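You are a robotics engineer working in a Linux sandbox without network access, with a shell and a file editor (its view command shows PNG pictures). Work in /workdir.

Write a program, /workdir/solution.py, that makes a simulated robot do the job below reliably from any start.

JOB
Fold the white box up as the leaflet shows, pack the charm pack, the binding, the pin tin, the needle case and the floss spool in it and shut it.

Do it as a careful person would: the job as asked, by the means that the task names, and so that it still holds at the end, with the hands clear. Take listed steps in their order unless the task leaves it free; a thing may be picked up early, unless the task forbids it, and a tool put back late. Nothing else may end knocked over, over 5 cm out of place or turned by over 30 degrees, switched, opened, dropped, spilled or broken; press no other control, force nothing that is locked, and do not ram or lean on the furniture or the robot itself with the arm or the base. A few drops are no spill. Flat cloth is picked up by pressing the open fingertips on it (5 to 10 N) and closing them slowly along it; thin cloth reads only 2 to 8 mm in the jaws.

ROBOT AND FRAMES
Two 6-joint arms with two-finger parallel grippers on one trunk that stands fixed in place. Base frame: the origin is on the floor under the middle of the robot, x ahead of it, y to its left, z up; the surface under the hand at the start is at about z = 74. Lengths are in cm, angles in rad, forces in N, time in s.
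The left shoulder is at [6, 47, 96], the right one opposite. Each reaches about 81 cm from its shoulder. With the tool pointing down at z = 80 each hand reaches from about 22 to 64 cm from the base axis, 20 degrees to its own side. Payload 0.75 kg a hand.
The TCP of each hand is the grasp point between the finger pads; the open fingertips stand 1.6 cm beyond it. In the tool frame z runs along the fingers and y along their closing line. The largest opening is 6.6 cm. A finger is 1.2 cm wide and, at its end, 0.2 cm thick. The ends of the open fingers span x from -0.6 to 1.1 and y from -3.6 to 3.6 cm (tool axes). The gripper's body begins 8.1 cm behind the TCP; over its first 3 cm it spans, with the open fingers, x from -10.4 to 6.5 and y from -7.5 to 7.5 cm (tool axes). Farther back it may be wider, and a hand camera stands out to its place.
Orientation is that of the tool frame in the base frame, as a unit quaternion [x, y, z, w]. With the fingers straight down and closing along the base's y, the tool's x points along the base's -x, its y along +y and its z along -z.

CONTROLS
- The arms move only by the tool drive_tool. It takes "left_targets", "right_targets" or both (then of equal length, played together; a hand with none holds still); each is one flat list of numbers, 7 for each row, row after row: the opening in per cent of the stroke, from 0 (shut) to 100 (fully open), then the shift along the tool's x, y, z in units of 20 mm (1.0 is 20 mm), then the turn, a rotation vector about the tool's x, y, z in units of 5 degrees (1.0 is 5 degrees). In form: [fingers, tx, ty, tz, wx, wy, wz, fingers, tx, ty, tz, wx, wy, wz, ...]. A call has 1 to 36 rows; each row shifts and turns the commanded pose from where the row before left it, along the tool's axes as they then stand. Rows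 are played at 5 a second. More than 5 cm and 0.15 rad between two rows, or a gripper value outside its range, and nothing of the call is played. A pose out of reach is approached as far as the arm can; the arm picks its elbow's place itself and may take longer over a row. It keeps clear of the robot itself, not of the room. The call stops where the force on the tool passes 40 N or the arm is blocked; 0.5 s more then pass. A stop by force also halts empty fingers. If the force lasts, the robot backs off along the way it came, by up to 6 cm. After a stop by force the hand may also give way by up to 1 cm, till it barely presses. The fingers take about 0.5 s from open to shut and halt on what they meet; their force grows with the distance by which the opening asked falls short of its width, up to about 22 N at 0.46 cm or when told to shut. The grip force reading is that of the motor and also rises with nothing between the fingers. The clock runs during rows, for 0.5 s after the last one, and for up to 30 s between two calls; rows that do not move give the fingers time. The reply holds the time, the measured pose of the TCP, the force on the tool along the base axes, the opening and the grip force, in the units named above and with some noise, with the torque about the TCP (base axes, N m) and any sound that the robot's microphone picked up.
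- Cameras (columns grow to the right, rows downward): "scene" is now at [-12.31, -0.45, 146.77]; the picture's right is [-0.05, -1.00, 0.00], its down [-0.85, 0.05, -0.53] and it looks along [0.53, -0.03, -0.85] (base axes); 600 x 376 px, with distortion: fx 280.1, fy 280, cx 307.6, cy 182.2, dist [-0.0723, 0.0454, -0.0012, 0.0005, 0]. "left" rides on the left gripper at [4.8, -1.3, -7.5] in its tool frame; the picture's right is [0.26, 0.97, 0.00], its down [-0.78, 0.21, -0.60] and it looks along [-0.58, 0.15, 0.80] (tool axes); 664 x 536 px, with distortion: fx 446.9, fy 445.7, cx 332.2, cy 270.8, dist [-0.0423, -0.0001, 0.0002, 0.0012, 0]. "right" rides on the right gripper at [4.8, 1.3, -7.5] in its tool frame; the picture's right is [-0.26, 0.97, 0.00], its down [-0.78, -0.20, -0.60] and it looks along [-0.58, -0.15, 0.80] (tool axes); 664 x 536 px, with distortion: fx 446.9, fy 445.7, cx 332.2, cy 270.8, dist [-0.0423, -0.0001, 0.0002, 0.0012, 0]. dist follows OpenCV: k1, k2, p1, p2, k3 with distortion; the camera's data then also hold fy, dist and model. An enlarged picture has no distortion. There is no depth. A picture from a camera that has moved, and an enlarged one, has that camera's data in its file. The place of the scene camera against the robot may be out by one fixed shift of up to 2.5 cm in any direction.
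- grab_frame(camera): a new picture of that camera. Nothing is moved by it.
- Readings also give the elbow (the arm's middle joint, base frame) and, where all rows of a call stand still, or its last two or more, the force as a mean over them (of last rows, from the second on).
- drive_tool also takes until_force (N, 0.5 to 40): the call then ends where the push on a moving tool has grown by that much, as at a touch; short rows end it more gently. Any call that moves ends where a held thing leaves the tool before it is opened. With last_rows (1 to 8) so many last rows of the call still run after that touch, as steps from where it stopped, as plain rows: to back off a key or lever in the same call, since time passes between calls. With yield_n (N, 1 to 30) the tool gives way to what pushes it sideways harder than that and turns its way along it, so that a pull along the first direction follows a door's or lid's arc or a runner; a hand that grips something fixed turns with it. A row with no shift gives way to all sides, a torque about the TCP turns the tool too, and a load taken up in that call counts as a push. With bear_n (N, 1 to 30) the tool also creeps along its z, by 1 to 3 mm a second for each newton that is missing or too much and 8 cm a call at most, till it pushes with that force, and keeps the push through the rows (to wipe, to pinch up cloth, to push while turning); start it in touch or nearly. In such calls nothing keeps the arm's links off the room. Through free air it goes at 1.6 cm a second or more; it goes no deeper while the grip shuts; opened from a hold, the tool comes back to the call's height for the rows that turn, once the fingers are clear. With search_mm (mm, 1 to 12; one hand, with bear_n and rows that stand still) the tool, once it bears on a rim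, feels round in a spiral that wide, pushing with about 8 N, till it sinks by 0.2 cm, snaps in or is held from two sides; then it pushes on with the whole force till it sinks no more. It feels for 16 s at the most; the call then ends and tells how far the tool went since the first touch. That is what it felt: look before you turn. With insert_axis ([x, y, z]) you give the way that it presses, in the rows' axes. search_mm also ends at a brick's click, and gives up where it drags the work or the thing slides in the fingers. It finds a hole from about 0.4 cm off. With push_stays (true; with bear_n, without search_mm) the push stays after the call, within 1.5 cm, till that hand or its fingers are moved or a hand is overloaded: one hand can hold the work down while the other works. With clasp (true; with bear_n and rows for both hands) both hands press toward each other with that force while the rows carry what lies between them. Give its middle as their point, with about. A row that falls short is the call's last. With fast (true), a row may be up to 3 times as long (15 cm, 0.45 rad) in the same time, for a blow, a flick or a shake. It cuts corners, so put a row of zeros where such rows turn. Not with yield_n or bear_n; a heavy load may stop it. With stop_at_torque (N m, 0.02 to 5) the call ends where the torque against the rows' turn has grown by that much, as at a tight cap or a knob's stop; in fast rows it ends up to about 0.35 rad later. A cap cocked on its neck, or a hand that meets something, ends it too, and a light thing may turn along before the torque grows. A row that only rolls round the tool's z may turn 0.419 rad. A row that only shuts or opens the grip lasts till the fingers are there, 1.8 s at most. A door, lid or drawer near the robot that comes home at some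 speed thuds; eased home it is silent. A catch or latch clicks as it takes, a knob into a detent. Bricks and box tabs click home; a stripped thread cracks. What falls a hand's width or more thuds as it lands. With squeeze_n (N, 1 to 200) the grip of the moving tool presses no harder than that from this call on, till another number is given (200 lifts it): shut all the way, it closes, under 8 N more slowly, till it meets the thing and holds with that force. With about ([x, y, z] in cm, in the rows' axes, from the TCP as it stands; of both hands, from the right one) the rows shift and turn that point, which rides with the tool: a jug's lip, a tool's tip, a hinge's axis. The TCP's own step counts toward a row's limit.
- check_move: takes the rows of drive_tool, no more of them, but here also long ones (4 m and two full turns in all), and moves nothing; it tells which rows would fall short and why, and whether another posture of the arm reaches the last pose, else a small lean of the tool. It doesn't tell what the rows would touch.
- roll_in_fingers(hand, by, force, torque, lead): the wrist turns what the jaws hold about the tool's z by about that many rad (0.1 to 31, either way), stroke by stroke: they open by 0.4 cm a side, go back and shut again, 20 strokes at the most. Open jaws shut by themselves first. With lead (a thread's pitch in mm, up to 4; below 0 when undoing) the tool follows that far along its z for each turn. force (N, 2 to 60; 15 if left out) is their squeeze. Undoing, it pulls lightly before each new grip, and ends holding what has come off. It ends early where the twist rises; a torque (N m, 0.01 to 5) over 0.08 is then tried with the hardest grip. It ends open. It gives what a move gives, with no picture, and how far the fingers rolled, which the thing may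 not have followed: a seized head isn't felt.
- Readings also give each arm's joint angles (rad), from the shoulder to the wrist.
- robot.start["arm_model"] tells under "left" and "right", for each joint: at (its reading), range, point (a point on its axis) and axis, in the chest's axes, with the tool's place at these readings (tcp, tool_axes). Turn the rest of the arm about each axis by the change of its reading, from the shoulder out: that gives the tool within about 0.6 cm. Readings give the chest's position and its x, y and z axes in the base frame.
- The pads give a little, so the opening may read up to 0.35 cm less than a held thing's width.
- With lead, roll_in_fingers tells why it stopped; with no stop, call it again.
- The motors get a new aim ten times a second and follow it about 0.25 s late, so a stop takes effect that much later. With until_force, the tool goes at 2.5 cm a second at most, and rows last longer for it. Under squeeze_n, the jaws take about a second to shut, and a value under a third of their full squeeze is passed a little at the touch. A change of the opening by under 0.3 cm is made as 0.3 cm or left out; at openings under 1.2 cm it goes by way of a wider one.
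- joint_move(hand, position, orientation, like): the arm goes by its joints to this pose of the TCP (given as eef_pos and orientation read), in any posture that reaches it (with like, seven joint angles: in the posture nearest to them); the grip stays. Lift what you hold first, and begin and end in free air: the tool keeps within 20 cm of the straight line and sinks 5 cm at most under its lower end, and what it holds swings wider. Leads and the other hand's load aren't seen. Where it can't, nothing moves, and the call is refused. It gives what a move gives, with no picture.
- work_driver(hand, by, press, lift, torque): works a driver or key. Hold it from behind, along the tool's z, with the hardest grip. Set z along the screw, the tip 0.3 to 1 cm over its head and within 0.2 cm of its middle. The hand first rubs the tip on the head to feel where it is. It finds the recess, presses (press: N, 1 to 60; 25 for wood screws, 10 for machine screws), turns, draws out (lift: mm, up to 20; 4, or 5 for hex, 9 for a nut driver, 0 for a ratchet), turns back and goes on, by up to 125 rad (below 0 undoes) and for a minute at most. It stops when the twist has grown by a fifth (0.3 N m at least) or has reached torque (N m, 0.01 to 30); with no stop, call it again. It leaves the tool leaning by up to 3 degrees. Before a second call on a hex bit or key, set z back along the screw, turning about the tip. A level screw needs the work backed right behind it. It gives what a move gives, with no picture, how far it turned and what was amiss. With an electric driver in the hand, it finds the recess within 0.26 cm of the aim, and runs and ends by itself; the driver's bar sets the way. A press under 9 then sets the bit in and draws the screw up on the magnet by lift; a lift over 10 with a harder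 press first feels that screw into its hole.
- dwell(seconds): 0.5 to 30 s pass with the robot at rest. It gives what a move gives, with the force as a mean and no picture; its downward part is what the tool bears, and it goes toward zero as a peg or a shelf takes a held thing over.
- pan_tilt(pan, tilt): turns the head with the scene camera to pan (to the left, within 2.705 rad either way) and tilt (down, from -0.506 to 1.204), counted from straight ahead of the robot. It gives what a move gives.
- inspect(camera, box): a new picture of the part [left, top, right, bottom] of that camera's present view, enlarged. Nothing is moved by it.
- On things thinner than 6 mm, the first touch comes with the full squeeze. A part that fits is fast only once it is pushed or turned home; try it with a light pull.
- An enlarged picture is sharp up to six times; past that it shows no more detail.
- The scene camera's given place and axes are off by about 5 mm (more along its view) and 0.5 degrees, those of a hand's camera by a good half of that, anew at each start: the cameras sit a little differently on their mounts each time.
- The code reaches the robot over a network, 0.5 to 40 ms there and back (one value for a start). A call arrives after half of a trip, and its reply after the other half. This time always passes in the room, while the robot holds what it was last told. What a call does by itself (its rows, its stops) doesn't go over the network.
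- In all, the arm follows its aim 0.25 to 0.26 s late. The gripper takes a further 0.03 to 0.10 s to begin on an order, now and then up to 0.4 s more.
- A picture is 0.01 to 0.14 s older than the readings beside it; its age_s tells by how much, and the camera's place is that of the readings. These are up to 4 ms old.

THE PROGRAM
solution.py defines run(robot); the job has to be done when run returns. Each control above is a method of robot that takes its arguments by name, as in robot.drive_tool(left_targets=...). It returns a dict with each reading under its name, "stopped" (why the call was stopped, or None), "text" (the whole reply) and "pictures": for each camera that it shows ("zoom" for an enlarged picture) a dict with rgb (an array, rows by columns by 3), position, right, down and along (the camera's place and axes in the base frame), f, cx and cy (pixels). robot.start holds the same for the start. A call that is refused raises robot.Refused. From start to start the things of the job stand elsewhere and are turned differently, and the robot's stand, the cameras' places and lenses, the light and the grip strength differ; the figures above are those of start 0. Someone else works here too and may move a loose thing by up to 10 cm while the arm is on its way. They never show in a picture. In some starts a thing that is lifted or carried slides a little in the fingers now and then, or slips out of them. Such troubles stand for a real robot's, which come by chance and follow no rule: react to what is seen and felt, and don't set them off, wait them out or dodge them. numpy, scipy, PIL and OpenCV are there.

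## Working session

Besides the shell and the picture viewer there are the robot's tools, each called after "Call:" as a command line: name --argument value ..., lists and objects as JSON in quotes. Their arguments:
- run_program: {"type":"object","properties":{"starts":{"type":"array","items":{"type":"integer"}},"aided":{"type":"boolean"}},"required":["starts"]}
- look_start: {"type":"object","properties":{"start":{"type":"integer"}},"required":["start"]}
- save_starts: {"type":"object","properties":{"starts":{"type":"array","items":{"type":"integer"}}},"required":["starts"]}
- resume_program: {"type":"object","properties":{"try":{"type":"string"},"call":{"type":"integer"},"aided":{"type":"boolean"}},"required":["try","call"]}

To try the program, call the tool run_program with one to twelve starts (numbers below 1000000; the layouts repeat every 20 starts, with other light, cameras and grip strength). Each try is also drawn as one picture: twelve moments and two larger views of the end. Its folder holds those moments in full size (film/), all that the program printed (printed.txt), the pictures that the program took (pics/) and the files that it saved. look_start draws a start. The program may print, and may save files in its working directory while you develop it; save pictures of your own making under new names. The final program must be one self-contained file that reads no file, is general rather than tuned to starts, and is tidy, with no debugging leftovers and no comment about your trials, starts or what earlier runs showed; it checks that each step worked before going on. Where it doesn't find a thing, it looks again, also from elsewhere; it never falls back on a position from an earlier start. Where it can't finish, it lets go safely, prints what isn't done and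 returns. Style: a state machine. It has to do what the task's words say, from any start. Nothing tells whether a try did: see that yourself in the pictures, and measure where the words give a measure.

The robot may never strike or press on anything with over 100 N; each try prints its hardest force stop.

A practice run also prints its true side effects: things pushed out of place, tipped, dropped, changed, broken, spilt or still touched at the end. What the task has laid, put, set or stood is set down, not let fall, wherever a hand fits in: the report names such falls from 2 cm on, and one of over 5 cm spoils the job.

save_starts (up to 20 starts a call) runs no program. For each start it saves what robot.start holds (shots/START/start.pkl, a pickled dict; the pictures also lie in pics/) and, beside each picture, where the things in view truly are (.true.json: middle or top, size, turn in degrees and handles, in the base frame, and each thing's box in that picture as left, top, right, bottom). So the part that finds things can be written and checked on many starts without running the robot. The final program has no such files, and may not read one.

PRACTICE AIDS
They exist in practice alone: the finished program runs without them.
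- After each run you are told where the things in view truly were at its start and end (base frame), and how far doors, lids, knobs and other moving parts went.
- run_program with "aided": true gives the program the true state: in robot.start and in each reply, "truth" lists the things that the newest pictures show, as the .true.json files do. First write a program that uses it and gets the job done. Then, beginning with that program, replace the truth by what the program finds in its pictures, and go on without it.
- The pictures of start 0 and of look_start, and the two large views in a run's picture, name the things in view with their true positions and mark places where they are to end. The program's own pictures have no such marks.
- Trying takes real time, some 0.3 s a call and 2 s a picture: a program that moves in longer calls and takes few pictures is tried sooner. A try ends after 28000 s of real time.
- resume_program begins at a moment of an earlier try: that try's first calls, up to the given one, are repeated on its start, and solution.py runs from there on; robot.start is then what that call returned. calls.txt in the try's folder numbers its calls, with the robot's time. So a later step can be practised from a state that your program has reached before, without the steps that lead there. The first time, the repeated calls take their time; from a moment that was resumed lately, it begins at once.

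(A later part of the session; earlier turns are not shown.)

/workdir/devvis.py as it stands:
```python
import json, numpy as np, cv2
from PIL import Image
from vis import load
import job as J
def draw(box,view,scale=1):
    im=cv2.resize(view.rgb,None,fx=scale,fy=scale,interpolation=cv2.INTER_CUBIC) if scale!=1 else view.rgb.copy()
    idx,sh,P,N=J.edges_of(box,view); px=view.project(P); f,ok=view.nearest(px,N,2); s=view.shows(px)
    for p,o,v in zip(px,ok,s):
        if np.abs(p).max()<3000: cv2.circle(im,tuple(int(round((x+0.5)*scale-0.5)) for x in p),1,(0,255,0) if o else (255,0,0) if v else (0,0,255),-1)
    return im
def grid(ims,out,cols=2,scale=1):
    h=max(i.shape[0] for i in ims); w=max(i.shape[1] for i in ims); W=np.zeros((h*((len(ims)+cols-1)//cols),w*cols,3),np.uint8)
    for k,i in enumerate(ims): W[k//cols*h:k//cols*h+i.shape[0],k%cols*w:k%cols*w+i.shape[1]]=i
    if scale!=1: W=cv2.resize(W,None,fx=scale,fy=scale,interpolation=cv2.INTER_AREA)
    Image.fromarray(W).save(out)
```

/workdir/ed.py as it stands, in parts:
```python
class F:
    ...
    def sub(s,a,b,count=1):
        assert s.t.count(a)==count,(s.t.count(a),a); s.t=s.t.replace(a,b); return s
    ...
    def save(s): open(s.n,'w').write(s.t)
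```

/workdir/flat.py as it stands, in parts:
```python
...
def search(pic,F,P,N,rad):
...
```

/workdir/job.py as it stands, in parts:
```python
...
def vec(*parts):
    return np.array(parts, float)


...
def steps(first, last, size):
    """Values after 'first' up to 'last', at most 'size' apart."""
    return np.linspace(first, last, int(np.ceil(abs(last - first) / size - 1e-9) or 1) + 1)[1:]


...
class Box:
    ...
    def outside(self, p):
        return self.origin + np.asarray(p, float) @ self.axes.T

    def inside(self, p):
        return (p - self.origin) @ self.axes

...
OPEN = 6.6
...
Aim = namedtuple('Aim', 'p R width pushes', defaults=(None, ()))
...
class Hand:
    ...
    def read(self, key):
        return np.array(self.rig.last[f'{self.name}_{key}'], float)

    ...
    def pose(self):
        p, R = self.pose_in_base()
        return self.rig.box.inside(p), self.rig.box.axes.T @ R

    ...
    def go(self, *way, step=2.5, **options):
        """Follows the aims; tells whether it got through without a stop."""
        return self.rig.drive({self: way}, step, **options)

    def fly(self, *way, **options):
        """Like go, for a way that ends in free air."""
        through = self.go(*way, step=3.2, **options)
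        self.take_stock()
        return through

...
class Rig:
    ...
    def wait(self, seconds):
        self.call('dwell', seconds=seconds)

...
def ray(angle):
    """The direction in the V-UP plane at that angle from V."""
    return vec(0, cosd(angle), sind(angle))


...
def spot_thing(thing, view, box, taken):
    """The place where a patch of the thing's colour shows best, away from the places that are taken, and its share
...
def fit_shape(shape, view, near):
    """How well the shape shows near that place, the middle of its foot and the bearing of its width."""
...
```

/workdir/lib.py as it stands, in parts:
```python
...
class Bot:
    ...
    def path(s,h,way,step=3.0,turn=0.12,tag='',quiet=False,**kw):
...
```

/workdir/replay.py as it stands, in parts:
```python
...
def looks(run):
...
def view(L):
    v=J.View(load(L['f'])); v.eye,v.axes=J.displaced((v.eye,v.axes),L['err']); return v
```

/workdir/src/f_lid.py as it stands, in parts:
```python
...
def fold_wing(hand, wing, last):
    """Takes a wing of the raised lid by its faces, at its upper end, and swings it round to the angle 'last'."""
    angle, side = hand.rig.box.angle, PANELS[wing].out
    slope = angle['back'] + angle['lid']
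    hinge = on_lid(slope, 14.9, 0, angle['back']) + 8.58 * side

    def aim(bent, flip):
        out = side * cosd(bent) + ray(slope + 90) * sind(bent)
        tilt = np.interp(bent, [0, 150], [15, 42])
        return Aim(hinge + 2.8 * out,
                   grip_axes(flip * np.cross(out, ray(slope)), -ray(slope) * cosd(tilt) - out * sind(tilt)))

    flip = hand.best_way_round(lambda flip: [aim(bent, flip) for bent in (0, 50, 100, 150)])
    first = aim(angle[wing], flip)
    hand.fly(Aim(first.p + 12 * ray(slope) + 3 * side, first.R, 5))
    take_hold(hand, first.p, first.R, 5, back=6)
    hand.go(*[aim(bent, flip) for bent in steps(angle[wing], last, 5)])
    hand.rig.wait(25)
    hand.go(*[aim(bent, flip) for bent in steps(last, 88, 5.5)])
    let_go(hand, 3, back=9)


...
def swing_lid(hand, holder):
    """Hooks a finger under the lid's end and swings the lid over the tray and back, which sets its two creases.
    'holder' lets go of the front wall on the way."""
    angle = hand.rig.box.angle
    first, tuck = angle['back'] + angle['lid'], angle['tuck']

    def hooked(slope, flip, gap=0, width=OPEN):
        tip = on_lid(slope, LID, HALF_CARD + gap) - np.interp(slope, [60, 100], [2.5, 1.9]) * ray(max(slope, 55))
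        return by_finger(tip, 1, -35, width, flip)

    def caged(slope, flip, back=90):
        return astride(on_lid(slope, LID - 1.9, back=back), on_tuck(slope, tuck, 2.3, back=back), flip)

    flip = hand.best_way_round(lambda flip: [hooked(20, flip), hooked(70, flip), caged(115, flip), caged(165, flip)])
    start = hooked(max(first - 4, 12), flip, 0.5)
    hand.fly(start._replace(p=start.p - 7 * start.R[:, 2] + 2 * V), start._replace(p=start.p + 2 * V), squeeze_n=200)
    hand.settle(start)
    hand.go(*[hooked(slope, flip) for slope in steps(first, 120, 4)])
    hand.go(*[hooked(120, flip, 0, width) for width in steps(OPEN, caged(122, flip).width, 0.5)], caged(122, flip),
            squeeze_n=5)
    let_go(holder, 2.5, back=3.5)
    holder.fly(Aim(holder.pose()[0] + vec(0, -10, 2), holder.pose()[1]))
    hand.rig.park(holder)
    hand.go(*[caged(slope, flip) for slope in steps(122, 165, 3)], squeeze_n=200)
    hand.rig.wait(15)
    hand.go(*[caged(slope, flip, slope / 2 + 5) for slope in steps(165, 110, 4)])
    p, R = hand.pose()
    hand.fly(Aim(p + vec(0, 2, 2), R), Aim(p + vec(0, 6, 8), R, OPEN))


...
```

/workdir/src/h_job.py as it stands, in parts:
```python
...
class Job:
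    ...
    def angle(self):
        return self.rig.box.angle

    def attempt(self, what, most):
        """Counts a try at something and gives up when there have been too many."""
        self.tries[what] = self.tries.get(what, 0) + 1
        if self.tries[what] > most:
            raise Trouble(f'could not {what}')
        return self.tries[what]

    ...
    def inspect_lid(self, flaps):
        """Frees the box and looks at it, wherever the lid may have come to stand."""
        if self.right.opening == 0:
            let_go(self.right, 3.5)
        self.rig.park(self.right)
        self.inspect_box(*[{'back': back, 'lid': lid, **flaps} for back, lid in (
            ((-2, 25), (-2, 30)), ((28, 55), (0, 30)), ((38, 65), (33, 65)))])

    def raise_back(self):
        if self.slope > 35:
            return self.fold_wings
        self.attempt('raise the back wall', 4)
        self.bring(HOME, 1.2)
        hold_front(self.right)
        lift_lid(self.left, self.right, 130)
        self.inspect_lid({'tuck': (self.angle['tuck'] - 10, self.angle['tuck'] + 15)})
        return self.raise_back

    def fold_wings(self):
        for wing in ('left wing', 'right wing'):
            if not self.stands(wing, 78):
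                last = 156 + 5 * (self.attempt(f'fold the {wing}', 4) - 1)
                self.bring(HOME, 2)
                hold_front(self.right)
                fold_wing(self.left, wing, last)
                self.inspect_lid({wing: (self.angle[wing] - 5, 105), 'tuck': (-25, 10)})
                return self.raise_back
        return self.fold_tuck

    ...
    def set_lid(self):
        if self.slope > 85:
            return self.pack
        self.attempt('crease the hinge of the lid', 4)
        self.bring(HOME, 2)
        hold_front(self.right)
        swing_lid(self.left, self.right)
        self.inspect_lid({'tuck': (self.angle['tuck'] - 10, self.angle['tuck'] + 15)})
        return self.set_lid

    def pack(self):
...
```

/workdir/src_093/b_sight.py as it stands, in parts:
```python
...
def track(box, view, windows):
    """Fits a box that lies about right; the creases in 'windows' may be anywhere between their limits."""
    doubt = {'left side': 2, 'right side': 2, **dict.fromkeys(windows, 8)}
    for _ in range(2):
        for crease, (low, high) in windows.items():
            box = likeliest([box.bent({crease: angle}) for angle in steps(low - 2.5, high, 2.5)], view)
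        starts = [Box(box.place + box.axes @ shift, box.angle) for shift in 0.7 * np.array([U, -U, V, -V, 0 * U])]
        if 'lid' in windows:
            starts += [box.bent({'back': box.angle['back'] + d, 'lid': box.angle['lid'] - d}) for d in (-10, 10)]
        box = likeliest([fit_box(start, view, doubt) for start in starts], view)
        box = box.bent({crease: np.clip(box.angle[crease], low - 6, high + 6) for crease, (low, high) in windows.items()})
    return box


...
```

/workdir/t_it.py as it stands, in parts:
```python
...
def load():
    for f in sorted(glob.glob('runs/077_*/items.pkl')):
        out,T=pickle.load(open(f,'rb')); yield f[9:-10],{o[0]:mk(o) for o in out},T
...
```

```bash
cd /workdir && python3 - <<'E'
import pickle,glob,re
for d in sorted(glob.glob('runs/08[3-9]*')+glob.glob('runs/09*')):
    try: L=pickle.load(open(d+'/looks.pkl','rb')); log=open(d+'/log.txt').read()
    except Exception: continue
    m=re.search(r'== set_lid @(\d+)',log)
    if not m: continue
    n=int(m.group(1)); l=[x for x in L if x['n']<=n]
    if not l: continue
    a=l[-1]['ang']; pk={k:max(map(int,re.findall(k+r'=(\d+) ',log)) ,default=0) for k in('LW','RW')}
    print(d[5:],' '.join(f"{k[:7]}={a.get(k,0):.1f}" for k in('left side','left wing','right side','right wing','left back ear','right back ear')),pk)
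E
```

```text
083_start0 left si=89.1 left wi=85.8 right s=89.1 right w=83.5 left ba=83.4 right b=87.5 {'LW': 145, 'RW': 146}
084_start1 left si=90.1 left wi=85.7 right s=89.5 right w=84.9 left ba=99.7 right b=86.2 {'LW': 147, 'RW': 145}
084_start3 left si=88.8 left wi=84.9 right s=88.8 right w=84.4 left ba=83.3 right b=87.3 {'LW': 147, 'RW': 146}
084_start8 left si=89.6 left wi=85.6 right s=88.8 right w=84.5 left ba=85.7 right b=87.1 {'LW': 148, 'RW': 145}
085_start10 left si=89.1 left wi=85.0 right s=88.7 right w=83.5 left ba=85.2 right b=86.2 {'LW': 148, 'RW': 145}
085_start7 left si=89.2 left wi=85.4 right s=88.8 right w=84.6 left ba=85.8 right b=86.9 {'LW': 148, 'RW': 143}
087_start11 left si=88.9 left wi=85.6 right s=88.9 right w=84.5 left ba=83.3 right b=87.0 {'LW': 148, 'RW': 145}
087_start12 left si=89.6 left wi=86.4 right s=89.0 right w=84.4 left ba=86.1 right b=87.1 {'LW': 146, 'RW': 146}
087_start13 left si=89.1 left wi=86.0 right s=89.2 right w=83.5 left ba=83.4 right b=87.5 {'LW': 148, 'RW': 146}
087_start14 left si=89.3 left wi=85.3 right s=89.1 right w=84.2 left ba=85.1 right b=87.6 {'LW': 146, 'RW': 147}
087_start15 left si=89.3 left wi=86.1 right s=88.8 right w=84.8 left ba=85.9 right b=86.8 {'LW': 148, 'RW': 142}
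094_start204 left si=89.7 left wi=85.5 right s=88.8 right w=84.4 left ba=86.6 right b=87.4 {'LW': 146, 'RW': 142}
094_start205 left si=89.7 left wi=84.6 right s=89.0 right w=84.9 left ba=85.8 right b=86.5 {'LW': 147, 'RW': 144}
094_start216 left si=89.9 left wi=83.0 right s=88.9 right w=85.3 left ba=85.3 right b=86.4 {'LW': 146, 'RW': 148}
094_start217 left si=89.3 left wi=86.2 right s=89.2 right w=83.4 left ba=84.4 right b=87.0 {'LW': 148, 'RW': 145}
094_start218 left si=88.9 left wi=85.3 right s=88.7 right w=84.9 left ba=85.4 right b=87.3 {'LW': 146, 'RW': 144}
094_start219 left si=89.9 left wi=85.0 right s=88.8 right w=84.7 left ba=86.6 right b=86.5 {'LW': 146, 'RW': 146}
095_start216 left si=90.0 left wi=87.3 right s=88.9 right w=87.8 left ba=85.5 right b=86.3 {'LW': 150, 'RW': 151}
```

```bash
cd /workdir && python3 - <<'E'
from ed import F
F('src/f_lid.py').sub("Aim(hinge + 2.8 * out,","Aim(hinge + 2.8 * out - 0.4 * bent / 150 * ray(slope),").sub("hand.rig.wait(25)","hand.rig.wait(20)").sub(
"""    'holder' lets go of the front wall on the way.\"\"\"""","""    'holder' lets go of the front wall on the way. Tells whether the wings went in between the sides.\"\"\"""").sub(
"""    hand.go(*[caged(slope, flip) for slope in steps(122, 165, 3)], squeeze_n=200)
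    hand.rig.wait(15)
    hand.go(*[caged(slope, flip, slope / 2 + 5) for slope in steps(165, 110, 4)])
    p, R = hand.pose()
    hand.fly(Aim(p + vec(0, 2, 2), R), Aim(p + vec(0, 6, 8), R, OPEN))
""","""    entered = (hand.go(*[caged(slope, flip) for slope in steps(122, 144, 3)], squeeze_n=200)
               and hand.pose()[0][2] < caged(144, flip).p[2] + 0.6)
    if entered:
        hand.go(*[caged(slope, flip) for slope in steps(144, 165, 3)])
        hand.rig.wait(15)
    last = 165 if entered else 144
    hand.go(*[caged(slope, flip, np.interp(slope, [110, last], [60, 88])) for slope in steps(last, 110, 4)])
    p, R = hand.pose()
    hand.fly(Aim(p + vec(0, 2, 2), R), Aim(p + vec(0, 6, 8), R, OPEN))
    return entered
""").save()
F('src/h_job.py').sub("last = 156 + 5 * (self.attempt(f'fold the {wing}', 4) - 1)","last = 158 + 3 * (self.attempt(f'fold the {wing}', 4) - 1)").sub(
"""        swing_lid(self.left, self.right)
        self.inspect_lid({'tuck': (self.angle['tuck'] - 10, self.angle['tuck'] + 15)})
        return self.set_lid
""","""        if not swing_lid(self.left, self.right):
            self.folded -= {'left wing', 'right wing', 'tuck'}
            self.angle.update({'left wing': 77, 'right wing': 77})
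        self.inspect_lid({'tuck': (self.angle['tuck'] - 10, self.angle['tuck'] + 15)})
        return self.raise_back
""").sub("""{wing: (self.angle[wing] - 5, 105), 'tuck': (-25, 10)}""","""{wing: (self.angle[wing] - 5, 105), 'tuck': (-35, max(self.angle['tuck'], 0) + 10)}""").sub(
"((-2, 25), (-2, 30)), ((28, 55), (0, 30)),","((-2, 25), (-2, 30)), ((25, 55), (-5, 30)),").sub("if self.slope > 35:","if self.slope > 30:").save()
F('src/b_sight.py').sub("""    doubt = {'left side': 2, 'right side': 2, **dict.fromkeys(windows, 8)}""","""    loose = ('left side', 'right side') if box.angle['front'] < 85 else ()
    doubt = {**dict.fromkeys(loose, 2), **dict.fromkeys(windows, 8)}""").save()
E
python3 build.py; python3 show.py 094_start205 525 600 | tail -50; ls runs/094_start205/pics | tail -24
```

```text
[526] put_in r p=[0.7 -4.2 5.9] e=[-0.1 -0.1 -0.9] F=[10 21 -2] w=2.97 g=33 | 
[527] put_in r p=[1. -4.1 6.9] e=[0.2 -0. 0.1] F=[9 21 -3] w=2.97 g=32 | 
[528] put_in r p=[0.9 -4.1 4.1] e=[0.1 0. 0.7] F=[0 1 2] w=2.97 g=33 | 
[529] put_in r p=[0.8 -4.1 3.5] e=[0. -0. 0.1] F=[-8 -17 2] w=2.97 g=33 | 
[530] put_in r p=[0.8 -4.1 0.6] e=[-0. -0. -0.2] F=[3 6 8] w=2.94 g=33 | 
[531] let_go r p=[0.8 -5.5 6.9] e=[-0. -0.2 -0.7] F=[9 17 -3] w=3.86 g=0 | 
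== pack @531
[532] pack r p=[0.9 -38.4 28.2] e=[-0.2 -0.2 0.2] F=[7 6 2] w=3.86 g=0 | 
 LOOK 0.7s place=[34.4 12.2 -3.8] err=[-0.06 0.01 0.18] Bw=55(+7) Fw=90(+0) Iw=100(+1) LB=88(+2) LF=90(+0) Ls=89(-0) LW=80(-7) Lid=36(-7) RB=88(+1) RF=90(+0) Rs=90(+2) RW
[535] views inspect | 
[536] views r p=[2.4 -9.2 22.5] e=[0.2 -0.1 -0.5] F=[-8 -16 -5] w=3.86 g=0 | 
[538] views r p=[3.1 -24. 22.8] e=[-0. 0.1 -0.2] F=[6 9 1] w=3.86 g=0 | 
[540] views r p=[8.5 -11.7 23.1] e=[0.1 -0.1 0.1] F=[0 -2 1] w=3.86 g=0 | 
 # charm[-3.9 2.5] bindi[3.7 2.3] pin t[-4.7 -3.5] needl[5. -3.4]
== pack @541
[542] pack r p=[1.1 -38.4 27.9] e=[0. -0.2 -0.1] F=[6 6 2] w=3.86 g=0 | 
 LOOK 0.7s place=[34.4 12.2 -3.8] err=[-0.05 0.01 0.17] Bw=55(+7) Fw=90(+0) Iw=100(+1) LB=88(+2) LF=90(+0) Ls=89(-0) LW=80(-7) Lid=36(-7) RB=88(+1) RF=90(+0) Rs=90(+2) RW
[545] views inspect | 
[546] views r p=[2. -8.9 22.9] e=[-0.2 0.2 -0.1] F=[-3 -7 0] w=3.86 g=0 | 
[548] views r p=[3.3 -24.1 22.6] e=[0.2 -0.1 -0.4] F=[6 9 1] w=3.86 g=0 | 
[550] views r p=[8.3 -11.8 23.1] e=[-0.1 -0.1 0.1] F=[-10 -15 -5] w=3.86 g=0 | 
 # charm[-3.9 2.5] bindi[3.7 2.3] pin t[-4.7 -3.5] needl[5.1 -3.6]
== pack @551
[552] pack r p=[1. -38.3 27.9] e=[-0.1 -0.1 -0.1] F=[5 7 2] w=3.86 g=0 | 
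 LOOK 0.7s place=[34.4 12.2 -3.8] err=[-0.05 0.01 0.19] Bw=55(+7) Fw=90(+0) Iw=100(+1) LB=88(+2) LF=90(+0) Ls=89(-0) LW=80(-7) Lid=36(-7) RB=88(+1) RF=90(+0) Rs=90(+2) RW
[555] views inspect | 
[556] views r p=[2.2 -9.2 22.6] e=[0. -0.1 -0.4] F=[-8 -15 -4] w=3.86 g=0 | 
[558] views r p=[3.3 -24.1 23.] e=[0.1 -0.1 -0.] F=[7 9 1] w=3.86 g=0 | 
[560] views r p=[8.2 -11.5 23.] e=[-0.1 0.1 0.] F=[-9 -15 -4] w=3.86 g=0 | 
 # charm[-3.9 2.5] bindi[3.7 2.] pin t[-4.7 -3.5] needl[5.1 -3.6]
== pack @561
[562] pack r p=[0.8 -38. 27.9] e=[-0.3 0.3 -0.1] F=[6 5 2] w=3.86 g=0 | 
 LOOK 0.7s place=[34.4 12.2 -3.8] err=[-0.06 0.01 0.18] Bw=55(+7) Fw=90(+0) Iw=100(+1) LB=88(+2) LF=90(+0) Ls=89(-0) LW=80(-7) Lid=36(-7) RB=88(+1) RF=90(+0) Rs=90(+2) RW
[565] views inspect | 
[566] views r p=[2.5 -9.3 23.] e=[0.3 -0.2 -0.] F=[-8 -16 -4] w=3.86 g=0 | 
[568] views r p=[2.8 -24. 22.8] e=[-0.3 0.1 -0.2] F=[6 9 1] w=3.86 g=0 | 
[570] views r p=[8.5 -11.7 23.1] e=[0.1 -0. 0.1] F=[-10 -16 -5] w=3.86 g=0 | 
 # charm[-3.9 2.5] bindi[3.7 2.3] pin t[-4.7 -3.5] needl[5. -3.4]
Traceback (most recent call last):
 File "/workdir/dev.py", line 91, in run
 log(f'== {name} @{D.n}'); s=getattr(job,name)(); name=s and s.__name__
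 ~~~~~~~~~~~~~~~~~^^
 File "/workdir/job.py", line 1546, in pack
 self.attempt(f'find the {name}', 3)
 ~~~~~~~~~~~~^^^^^^^^^^^^^^^^^^^^^^^
 File "/workdir/job.py", line 1371, in attempt
 raise Trouble(f'could not {what}')
job.Trouble: could not find the floss spool


604_right.json
604_right.png
606_right.json
606_right.png
609_zoom.json
609_zoom.png
610_zoom.json
610_zoom.png
613_right.json
613_right.png
615_right.json
615_right.png
617_right.json
617_right.png
620_zoom.json
620_zoom.png
621_zoom.json
621_zoom.png
623_right.json
623_right.png
625_right.json
625_right.png
627_right.json
627_right.png
```

Call:
resume_program --try "runs/094_start216" --call 412 --aided true

```text
start 216: the program ran to its end; ended at 1093 s after 98 calls; force stops 0; side effects: none; picture: runs/096_start216/film.png
truly, at the start (base frame, cm): white box middle [41.7, 22.3, 74.1], turned 0.0 degrees; charm pack middle [50.6, -9.0, 75.7], turned -86.0 degrees; white box inside top [41.7, 22.5, 74.3], turned 0.0 degrees; binding middle [45.6, -16.5, 75.9], turned -90.0 degrees; pin tin middle [40.6, -8.5, 75.7], turned -90.0 degrees; needle case middle [31.6, -10.0, 75.6], turned -96.0 degrees; floss spool middle [36.1, -17.0, 76.0], turned -90.0 degrees; white box left front ear middle [30.2, 10.1, 74.1], turned to -0.0 degrees (shut 90.0, open 0.0); white box left side middle [30.2, 22.4, 74.1], turned to 0.0 degrees (shut 90.0, open 0.0); white box front wall middle [41.7, 10.3, 74.1], turned to -0.0 degrees (shut 90.0, open 0.0); white box wall top middle [41.7, 7.5, 74.1], turned to -0.0 degrees (shut 90.0, open 0.0); kit box parts board middle [41.6, -12.5, 74.4], turned -90.0 degrees; white box inner wall middle [41.7, 4.8, 74.1], turned to 0.0 degrees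 (shut 90.0, open 0.0); white box left back ear middle [30.2, 34.4, 74.1], turned to 0.0 degrees (shut 90.0, open 0.0); white box right front ear middle [53.3, 10.1, 74.1], turned to -0.0 degrees (shut 90.0, open 0.0); white box right side middle [53.3, 22.3, 74.1], turned to 0.0 degrees (shut 90.0, open 0.0)
truly, at the end (base frame, cm): white box middle [33.8, 13.6, 74.1], turned -5.0 degrees; charm pack middle [50.6, -9.0, 75.7], turned -86.0 degrees; white box inside top [33.8, 13.8, 74.3], turned -5.0 degrees; binding middle [45.6, -16.5, 75.9], turned -90.0 degrees; pin tin middle [40.6, -8.5, 75.7], turned -90.0 degrees; needle case middle [31.6, -10.0, 75.6], turned -96.0 degrees; floss spool middle [36.1, -17.0, 76.0], turned -90.0 degrees; white box lid flap middle [34.6, 23.6, 96.8], turned to 68.2 degrees (shut 90.0, open 0.0); white box lid middle [34.8, 25.9, 87.0], turned to 42.5 degrees (shut 90.0, open 0.0); white box left lid wing middle [25.9, 24.7, 87.2], turned to 87.2 degrees (shut 90.0, open 0.0); white box right lid wing middle [43.4, 23.3, 87.2], turned to 88.0 degrees (shut 90.0, open 0.0); white box back wall middle [34.7, 24.8, 76.0], turned to 50.1 degrees (shut 90.0, open 0.0); white box left back ear middle [28.1, 23.6, 76.6], turned to 86.0 degrees (shut 90.0, open 0.0); white box right back ear middle [41.0, 22.5, 76.6], turned to 86.7 degrees (shut 90.0, open 0.0); kit box parts board middle [41.6, -12.5, 74.4], turned -90.0 degrees; white box left side middle [24.6, 14.4, 76.6], turned to 88.8 degrees (shut 90.0, open 0.0)
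truly, parts that move: white box left front ear turns from 90 (shut) to 0 (open) degrees: -0 at the start, -0 to 89.9 on the way, 89.6 at the end; white box left side turns from 90 (shut) to 0 (open) degrees: 0 at the start, 0 to 90.1 on the way, 88.8 at the end; white box front wall turns from 90 (shut) to 0 (open) degrees: -0 at the start, -0 to 90.4 on the way, 89.5 at the end; white box wall top turns from 90 (shut) to 0 (open) degrees: -0 at the start, -0 to 82.8 on the way, 81.3 at the end; white box inner wall turns from 90 (shut) to 0 (open) degrees: 0 at the start, 0 to 99.1 on the way, 97.7 at the end; white box left back ear turns from 90 (shut) to 0 (open) degrees: 0 at the start, 0 to 88 on the way, 86 at the end; white box right front ear turns from 90 (shut) to 0 (open) degrees: -0 at the start, -0 to -0 on the way, -0 at the end; white box right side turns from 90 (shut) to 0 (open) degrees: 0 at the start, 0 to 88.9 on the way, 88.8 at the end
resumed (np.float64(0.001000000000000112), -94, '094_start216', 412)
pack 510 [33.8 13.6 -5. ] LF=90 Ls=89 Fw=90 Wt=81 Iw=98 LB=86 RF=90 Rs=89 Bw=50 LW=87 Lid=42 RB=87 RW=88 Tk=68
```

```bash
cd /workdir && python3 show.py 096 412 510 | grep -v "take_hold r\|hold_front\|let_go r\|inspect_lid" | cut -c1-150; python3 -c "
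import cv2,numpy as np
p='runs/094_start205/pics/'
a=[cv2.resize(cv2.imread(p+n),(664,536)) for n in ('621_zoom.png','623_right.png','627_right.png')]
cv2.imwrite('v/a.png',np.hstack(a))"
```

```text
##### 096_start216
[418] swing_lid l p=[-0. 24.7 14.8] e=[-0. -0.2 0.1] F=[0 0 4] w=6.57 g=0 | box[33.1 12.9 -5.] 
[419] swing_lid l p=[-0. 23. 14.7] e=[-0. 0.1 0.] F=[7 1 -2] w=6.57 g=0 | 
[420] swing_lid l p=[0.2 -1. 20.4] e=[0.2 0.1 -0.6] F=[-6 6 0] w=6.57 g=0 | Bw=88 Lid=30 
[421] swing_lid l p=[0.2 -0.5 19.2] e=[0.2 0. -0.5] F=[-7 5 0] w=3.91 g=0 | Lid=33 Tk=62 
[423] swing_lid r p=[-3.7 -19.4 7.4] e=[0.3 0.1 0.4] F=[4 10 -4] w=2.51 g=0 | 
[424] swing_lid r p=[2.2 -38.4 28.] e=[-0.4 -0.1 -0.] F=[0 1 -3] w=2.51 g=0 | 
[425] swing_lid l p=[1.1 -5.2 16.] e=[1.1 0.1 1.2] F=[-6 10 18] w=3.84 g=3 | box[33.7 11.2 -5.] Ls=88 Bw=90 LW=78 Lid=42 Tk=82 
[426] swing_lid l p=[0.2 5.1 20.7] e=[0.2 -0. -0.2] F=[7 -5 0] w=3.76 g=0 | box[33.1 12.9 -5.3] LB=88 Bw=71 Lid=35 RB=88 Tk=76 
[427] swing_lid l p=[0.3 11. 28.3] e=[0. -0.1 -0.3] F=[1 -1 -4] w=6.57 g=0 | box[33.1 12.6 -5.3] LB=85 Bw=40 Lid=18 RB=87 Tk=62 
 LOOK 2.8s place=[34.3 12.2 -6.5] err=[1.19 -0.41 -1.48] Bw=42(+3) Fw=90(+1) Iw=100(+3) LB=85(+1) LF=90(+0) Ls=90(+1) LW=77(-1) Lid=12(-6) RB=87(+0) R
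== raise_back @430
== fold_wings @430
[437] fold_wing l p=[-12.3 26.6 26.8] e=[-0.1 0.1 0.1] F=[4 -1 3] w=4.98 g=0 | tilt1 
[438] take_hold l p=[-9.9 20.5 22.6] e=[-0.1 0.1 -0.2] F=[-4 3 -2] w=4.98 g=0 | 
[439] take_hold l p=[-9.1 19.5 16.9] e=[0.1 -0. -0.] F=[0 0 3] w=4.98 g=0 | Bw=38 Lid=17 
[440] take_hold l p=[-9.3 19.6 16.8] e=[-0. 0. -0.1] F=[6 -1 0] w=0.19 g=33 | LW=77 
[441] fold_wing l p=[-6. 21.2 15.7] e=[-0.1 0.3 0.1] F=[-11 4 1] w=0.3 g=33 | box[32.8 12.6 -6.3] tilt1 Bw=51 LW=152 Lid=1 Tk=-53 
[442] fold_wing dwell | tilt2 Bw=54 LW=153 Lid=-2 Tk=-51 
[443] fold_wing l p=[-8.7 19.8 17.1] e=[-0. 0.4 0.2] F=[6 -1 -1] w=0.19 g=33 | box[32.7 12.5 -5.3] tilt1 Bw=51 LW=86 Lid=-1 Tk=2 
[444] let_go l p=[-8.9 20.4 26.4] e=[-0. -0. 0.3] F=[0 -1 -4] w=2.96 g=0 | tilt1 
 LOOK 3.6s place=[33.9 12.1 -6.6] err=[1.2 -0.47 -1.62] Bw=37(+1) Fw=90(+1) Iw=100(+3) LB=85(+1) LF=90(+0) Ls=90(+1) LW=84(-2) Lid=2(-1) RB=87(+0) RF=
== raise_back @448
== fold_wings @448
[454] fold_wing l p=[12.3 32.4 21.8] e=[0.1 -0.1 -0.2] F=[-9 -1 -2] w=4.98 g=0 | 
[455] take_hold l p=[9.7 25.1 20.] e=[-0.1 -0.4 0.] F=[10 1 0] w=4.98 g=0 | Bw=35 
[456] take_hold l p=[9.3 23.4 14.5] e=[0.1 0.3 0.1] F=[2 -1 3] w=4.98 g=0 | 
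[457] take_hold l p=[9.2 23.2 14.3] e=[0. -0. -0.2] F=[5 1 0] w=4.98 g=0 | 
[458] take_hold l p=[9. 23.1 14.2] e=[-0.2 -0.1 -0.2] F=[-1 0 0] w=0.15 g=33 | Bw=36 RW=79 
[459] fold_wing l p=[6. 24. 13.1] e=[0.1 -0.2 0.2] F=[1 0 2] w=0.0 g=26 STOP in row 17 (left hand): the held thing left the tool; the commanded pose i
[460] fold_wing dwell | 
[461] fold_wing l p=[8.6 23.2 14.1] e=[-0.1 0.1 -0.3] F=[-9 0 -1] w=0.0 g=26 | 
[462] let_go l p=[8.7 26.2 22.1] e=[-0.1 -0. -0.5] F=[0 0 -5] w=3.0 g=0 | 
 LOOK 3.5s place=[33.7 12.2 -6.8] err=[1.12 -0.38 -0.82] Bw=29(+1) Fw=90(+1) Iw=100(+3) LB=85(+1) LF=90(+0) Ls=90(+1) LW=84(-2) Lid=2(-1) RB=87(+0) RF
== raise_back @466
== fold_wings @466
== fold_tuck @466
[473] take_hold l p=[-0.1 36.8 15.2] e=[-0.1 -0.2 0.2] F=[-5 -4 2] w=6.61 g=0 | 
[474] take_hold l p=[-0.1 30.5 12.2] e=[-0.1 0. -0.1] F=[4 3 0] w=6.61 g=0 | 
[475] take_hold l p=[-0. 30.4 12.3] e=[-0. -0.1 -0.1] F=[3 2 0] w=0.19 g=33 | Bw=31 Tk=-12 
[476] fold_tuck l p=[0.3 29.2 10.4] e=[0.3 -0.3 -0.2] F=[-4 1 1] w=0.19 g=34 | box[31.7 12.8 -5.] Bw=23 Tk=115 
[477] fold_tuck dwell | Bw=24 
[478] fold_tuck l p=[0.1 29.8 13.] e=[0.1 0.4 -0.1] F=[8 0 -1] w=0.19 g=33 | box[31.5 12.8 -5.] Bw=28 Lid=4 Tk=58 
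[479] let_go l p=[-0. 29.6 19.9] e=[-0.1 0.1 -0.1] F=[0 0 -4] w=4.48 g=0 | box[31.5 12.8 -5.6] 
 LOOK 3.2s place=[32.7 12.4 -6.5] err=[1.16 -0.4 -1.5] Bw=29(+1) Fw=90(+0) Iw=100(+2) LB=85(+1) LF=90(+0) Ls=90(+1) LW=84(-2) Lid=3(-1) RB=87(+0) RF=9
== set_lid @483
[487] carry r p=[-0.5 -9.4 2.5] e=[-0.1 0.2 0.] F=[-4 -7 2] w=0.84 g=33 | box[33.6 12.7 -4.4] Iw=99 
[489] bring r p=[1.5 -38.2 28.3] e=[-0. -0.4 0.3] F=[0 1 -4] w=3.5 g=0 | 
 LOOK 0.7s place=[34.8 12.2 -5.4] err=[1.19 -0.5 -1.4] Bw=29(+0) Fw=90(+0) Iw=100(+2) LB=85(+1) LF=90(+0) Ls=90(+1) LW=84(-2) Lid=4(-1) RB=87(+1) RF=9
[496] swing_lid l p=[-0. 28.2 9.6] e=[-0. -0.2 0.1] F=[1 0 2] w=6.57 g=0 | Bw=29 
[497] swing_lid l p=[-0. 26.3 9.5] e=[-0. -0. 0.] F=[7 3 -4] w=6.57 g=0 | 
[498] swing_lid l p=[0.2 -0.7 20.2] e=[0.2 0.3 -0.7] F=[-6 5 0] w=6.57 g=1 | Bw=90 Lid=27 
[499] swing_lid l p=[0.2 -0.3 19.1] e=[0.2 0.3 -0.5] F=[-6 5 0] w=3.91 g=0 | Lid=29 Tk=70 
[501] swing_lid r p=[-3.3 -19.2 7.4] e=[0.3 0. 0.3] F=[4 10 -3] w=2.55 g=0 | 
[502] swing_lid r p=[1.5 -38.3 28.1] e=[-0.3 -0.1 0.1] F=[0 0 -4] w=2.55 g=0 | 
[503] swing_lid l p=[0.2 -5. 14.2] e=[0.2 0.3 -0.6] F=[-6 8 0] w=3.91 g=0 | Lid=50 Tk=74 
[504] swing_lid l p=[0.3 -7.4 8.1] e=[0.3 0.4 -0.6] F=[-7 12 0] w=3.91 g=0 | box[34. 12.9 -4.] Lid=72 Tk=72 
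[505] swing_lid dwell | Tk=70 
[506] swing_lid l p=[0.1 5.5 20.3] e=[0.1 0.3 -0.6] F=[8 -4 -1] w=3.91 g=0 | box[33.8 13.6 -4.7] LB=87 Bw=61 Lid=50 Tk=68 
[507] swing_lid l p=[0.1 11.5 27.9] e=[-0. -0. -0.4] F=[0 -1 -4] w=6.61 g=0 | LB=86 Bw=50 Lid=42 
 LOOK 2.9s place=[34.9 13.1 -5.8] err=[1.15 -0.46 -0.83] Bw=54(+3) Fw=90(+0) Iw=100(+2) LB=85(-1) LF=90(+0) Ls=90(+1) LW=84(-3) Lid=38(-4) RB=87(+0) R
== raise_back @510
== fold_wings @510
== fold_tuck @510
== set_lid @510
== END pack 510
```

View /workdir/v/a.png

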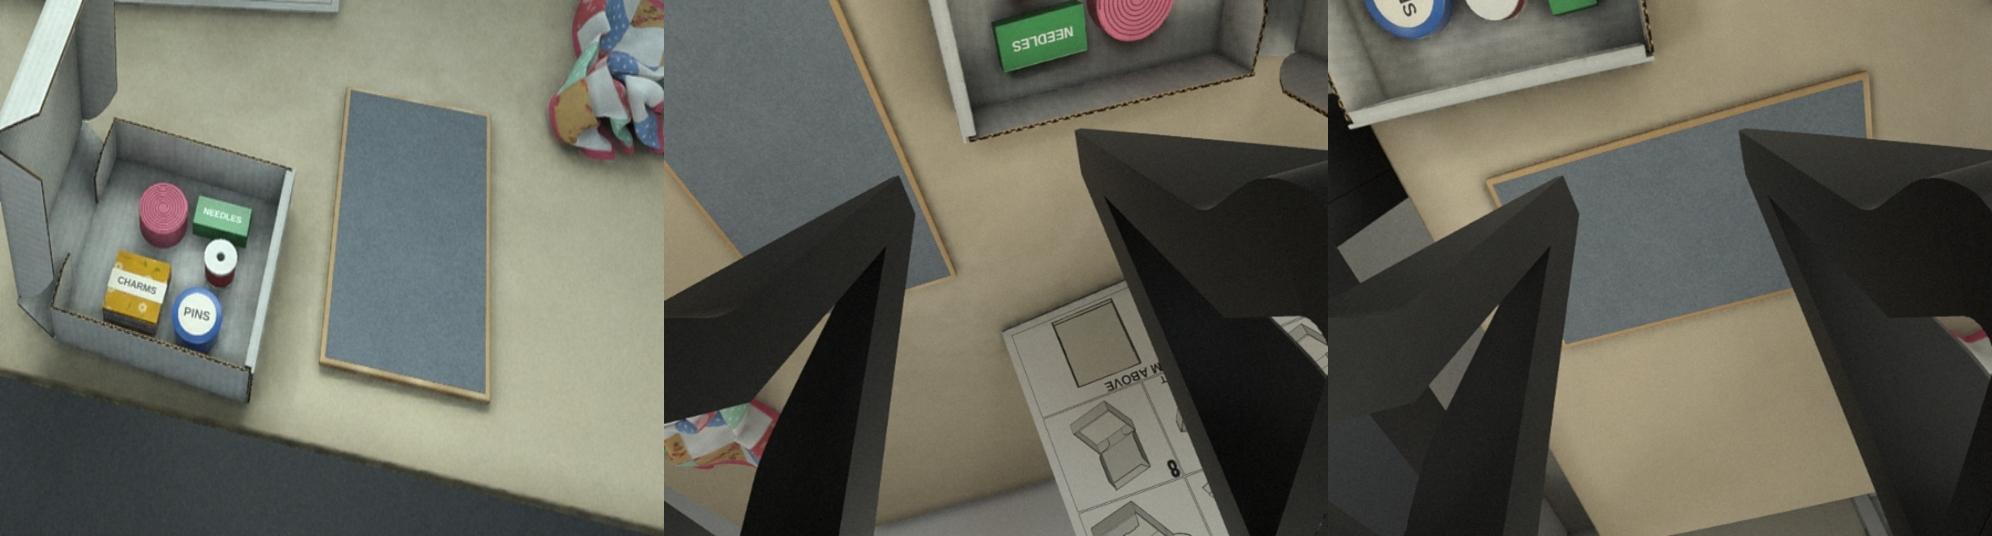

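```bash
cd /workdir && cat replay.py; cat t_find.py; grep -n "views" runs/094_start204/log.txt | head -3; sed -n 535,545p runs/094_start205/calls.txt
```

```text
"""Offline replay of looks."""
from devvis import *
import pickle, glob, os, sys
np.set_printoptions(precision=2,suppress=True,linewidth=200)
def looks(run):
    for d in sorted(glob.glob(f'/workdir/runs/{run}*')):
        if not os.path.exists(d+'/looks.pkl'): continue
        Z=sorted(glob.glob(d+'/pics/*_zoom.png'),key=lambda f:int(os.path.basename(f).split('_')[0])); C=[int(l.split()[0]) for l in open(d+'/calls.txt') if 'inspect' in l]
        for L in pickle.load(open(d+'/looks.pkl','rb')):
            k=L['zooms'] if 'zooms' in L else sum(c<=L['n'] for c in C)
            k+=not os.path.exists(d+'/pics/000_scene.png')
            if k>len(Z): continue
            f=Z[k-1]
            if os.path.exists(f): L['f']=f; yield L
def view(L):
    v=J.View(load(L['f'])); v.eye,v.axes=J.displaced((v.eye,v.axes),L['err']); return v
from replay import *
import re
def packviews(run):
    for d in sorted(glob.glob(f'/workdir/runs/{run}*')):
        Z=sorted(glob.glob(d+'/pics/*_zoom.png'),key=lambda f:int(os.path.basename(f).split('_')[0]))
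        N=[int(n) for n in re.findall(r'== pack @(\d+)',open(d+'/log.txt').read())]
        LL=list(looks(os.path.basename(d)))
        for n in N:
            L=min((L for L in LL if L['n']>n),key=lambda L:L['n'],default=None)
            if L and Z.index(L['f'])+1<len(Z): yield d,view(dict(L,f=Z[Z.index(L['f'])+1]))
if __name__=='__main__':
  VV=[x for r in sys.argv[1:] for x in packviews(r)]
  for blue in [(-0.28,0.42),(-0.2,0.3),(-0.17,0.26)]:
    J.COLOURS['blue']=blue; res={}
    for d,v in VV:
        for n,t in J.THINGS.items():
            p,s=J.spot_thing(t,v,(22,-32),(62,24))
            if n=='pin tin' or blue[0]==-0.2:
                w=J.View.__new__(J.View); w.__dict__=dict(v.__dict__); w.rgb=v.rgb.copy(); c=v.project(np.r_[p,75.5]).astype(int); cv2.circle(w.rgb,tuple(int(x) for x in c),34,(128,128,128),-1)
                res.setdefault(n,[]).append((s,J.spot_thing(t,w,(22,-32),(62,24))[1]))
    for n,r in res.items(): r=np.array(r); print(blue,n,len(r),np.sort(r[:,0])[[0,4,8,-1]],'false',r[:,1].max().round(2))
632:[550] views:1272 inspect | 
653:[567] views:1272 inspect | 
676:[586] views:1272 inspect | 
535 1043.1 s inspect
536 1046.9 s drive_tool
537 1046.9 s grab_frame
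538 1048.6 s drive_tool
539 1048.6 s grab_frame
540 1052.4 s drive_tool
541 1052.4 s grab_frame
542 1054.8 s drive_tool
543 1055.6 s drive_tool
544 1055.6 s inspect
545 1056.3 s inspect
```

```bash
cd /workdir && cat > t_in.py <<'E'
from replay import *
import re
def packviews(run):
    for d in sorted(glob.glob(f'/workdir/runs/{run}*')):
        if not os.path.exists(d+'/log.txt'): continue
        Z=sorted(glob.glob(d+'/pics/*_zoom.png'),key=lambda f:int(os.path.basename(f).split('_')[0]))
        log=open(d+'/log.txt').read()
        N=[int(n) for n in re.findall(r'== pack @(\d+)',log)]
        LL=list(looks(os.path.basename(d)))
        for n,m in list(zip(N,N[1:]+[N[-1]+12] if N else []))[:6]:
            L=max((L for L in LL if n<L['n']<m),key=lambda L:L['n'],default=None)
            if L and Z.index(L['f'])+1<len(Z): yield d,view(dict(L,f=Z[Z.index(L['f'])+1])),J.Box(*L['seen'])
if __name__=='__main__':
  for r in sys.argv[1:]:
    for k,(d,v,box) in enumerate(list(packviews(r))):
        out=d[14:]
        for n,t in J.THINGS.items():
            if n!='floss spool': continue
            spot=box.outside(J.vec(*t.spot,0))[:2]
            p,s=J.spot_thing(t,v,box,[])
            fits=[J.fit_shape(sh,v,spot) for sh in t.shapes]
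            out+=f" {n[:5]} {s:.2f}{box.inside(np.r_[p,74])[:2].round(0)} "+' '.join(f"{f[0]:.2f}/{np.linalg.norm(f[1][:2]-spot):.1f}" for f in fits)
        print(out)
E
OMP_NUM_THREADS=1 python3 t_in.py 084 085 087 094 | awk '{c[$1]++; if(c[$1]>=5) print}'
```

```text
084_start1 floss 1.05[  7. -30.] 0.44/3.7 0.00/0.0
084_start1 floss 1.27[ 0. -5.] 0.97/0.5 0.24/2.8
084_start3 floss 1.10[ 11. -28.] 0.30/3.6 0.00/0.0
084_start3 floss 1.12[ 11. -28.] 0.30/3.6 0.00/0.0
084_start8 floss 1.11[  7. -31.] 0.30/3.6 0.00/0.0
084_start8 floss 1.12[  5. -31.] 0.45/3.6 0.00/0.0
085_start10 floss 0.94[  7. -27.] 0.52/3.7 0.00/0.0
085_start10 floss 0.81[ 0. -4.] 0.94/0.3 0.12/1.6
087_start11 floss 1.26[  9. -27.] 0.42/3.7 0.00/0.0
087_start11 floss 1.31[ 0. -5.] 0.97/0.5 0.21/1.6
087_start12 floss 1.08[  9. -28.] 0.45/3.4 0.00/0.0
087_start12 floss 1.06[ 0. -5.] 0.99/0.3 0.17/1.5
087_start13 floss 1.25[  6. -28.] 0.31/4.0 0.00/0.0
087_start13 floss 1.23[  6. -28.] 0.41/3.3 0.00/0.0
087_start14 floss 0.93[  2. -28.] 0.41/3.8 0.00/0.0
087_start14 floss 0.66[ 0. -4.] 0.98/0.2 0.15/0.7
087_start15 floss 1.05[  7. -28.] 0.44/3.9 0.00/0.0
087_start15 floss 0.94[ 0. -4.] 0.98/0.2 0.16/1.4
094_start204 floss 1.27[  4. -28.] 0.60/3.8 0.00/0.0
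094_start204 floss 1.24[-0. -4.] 0.99/0.3 0.24/2.8
094_start205 floss 0.67[  5. -27.] 0.43/3.5 0.00/0.0
094_start205 floss 0.18[ 0. -4.] 0.98/0.3 0.08/2.7
094_start216 floss 1.12[  4. -29.] 0.54/3.7 0.00/0.0
094_start216 floss 1.16[ 0. -4.] 0.98/0.1 0.21/0.6
094_start217 floss 0.99[  6. -28.] 0.42/3.7 0.00/0.0
094_start217 floss 0.96[ 0. -4.] 0.98/0.2 0.19/0.7
094_start218 floss 0.90[  5. -28.] 0.30/3.4 0.00/0.0
094_start218 floss 0.87[ 0. -4.] 0.95/0.3 0.20/2.8
094_start219 floss 0.95[  6. -28.] 0.47/3.7 0.00/0.0
094_start219 floss 0.91[ 0. -5.] 0.98/0.5 0.15/1.4
```

```bash
cd /workdir && cat > t_in2.py <<'E'
from t_in import *
res={}
for r in sys.argv[1:]:
    for d,v,box in packviews(r):
        for n,t in J.THINGS.items():
            spot=box.outside(J.vec(*t.spot,0))[:2]
            p,s=J.spot_thing(t,v,box,[])
            f=max((J.fit_shape(sh,v,spot) for sh in t.shapes),key=lambda f:f[0])
            there=np.linalg.norm(p-spot)<3
            res.setdefault((n,there),[]).append((f[0],np.linalg.norm(f[1][:2]-spot),s))
for k,r in sorted(res.items()):
    r=np.array(r); print(k,len(r),'score',np.percentile(r[:,0],[0,5,50,100]),'dist',np.percentile(r[:,1],[0,50,95,100]),'share',np.percentile(r[:,2],[0,5,50,100]))
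E
time OMP_NUM_THREADS=1 python3 t_in2.py 084 085 087 094
```

```text
('binding', np.False_) 33 score [0. 0. 0. 0.] dist [0. 0. 0. 0.] share [0.96 0.97 1.   1.01]
('binding', np.True_) 58 score [0.55 0.57 0.73 0.82] dist [0.05 0.35 0.53 0.58] share [1.79 1.8  1.84 1.89]
('charm pack', np.False_) 18 score [0. 0. 0. 0.] dist [0. 0. 0. 0.] share [0.84 0.87 1.   1.11]
('charm pack', np.True_) 73 score [0.52 0.53 0.58 0.61] dist [0.08 0.46 0.75 1.04] share [1.81 1.85 2.06 2.28]
('floss spool', np.False_) 79 score [0.03 0.09 0.27 0.6 ] dist [0.42 3.59 4.14 4.8 ] share [0.61 0.67 1.07 1.27]
('floss spool', np.True_) 12 score [0.94 0.95 0.98 0.99] dist [0.14 0.26 0.51 0.51] share [0.18 0.45 0.95 1.31]
('needle case', np.False_) 65 score [0. 0. 0. 0.] dist [0. 0. 0. 0.] share [1.03 1.03 1.12 1.16]
('needle case', np.True_) 26 score [0.66 0.69 0.81 0.87] dist [0.1  0.34 0.62 0.67] share [1.76 1.87 2.12 2.29]
('pin tin', np.False_) 49 score [0. 0. 0. 0.] dist [0. 0. 0. 0.] share [0.84 0.85 1.12 1.28]
('pin tin', np.True_) 42 score [0.28 0.35 0.47 0.61] dist [0.09 0.3  0.91 0.97] share [1.01 1.22 1.53 1.91]
real	2m10.796s
user	2m9.191s
sys	0m1.302s
```

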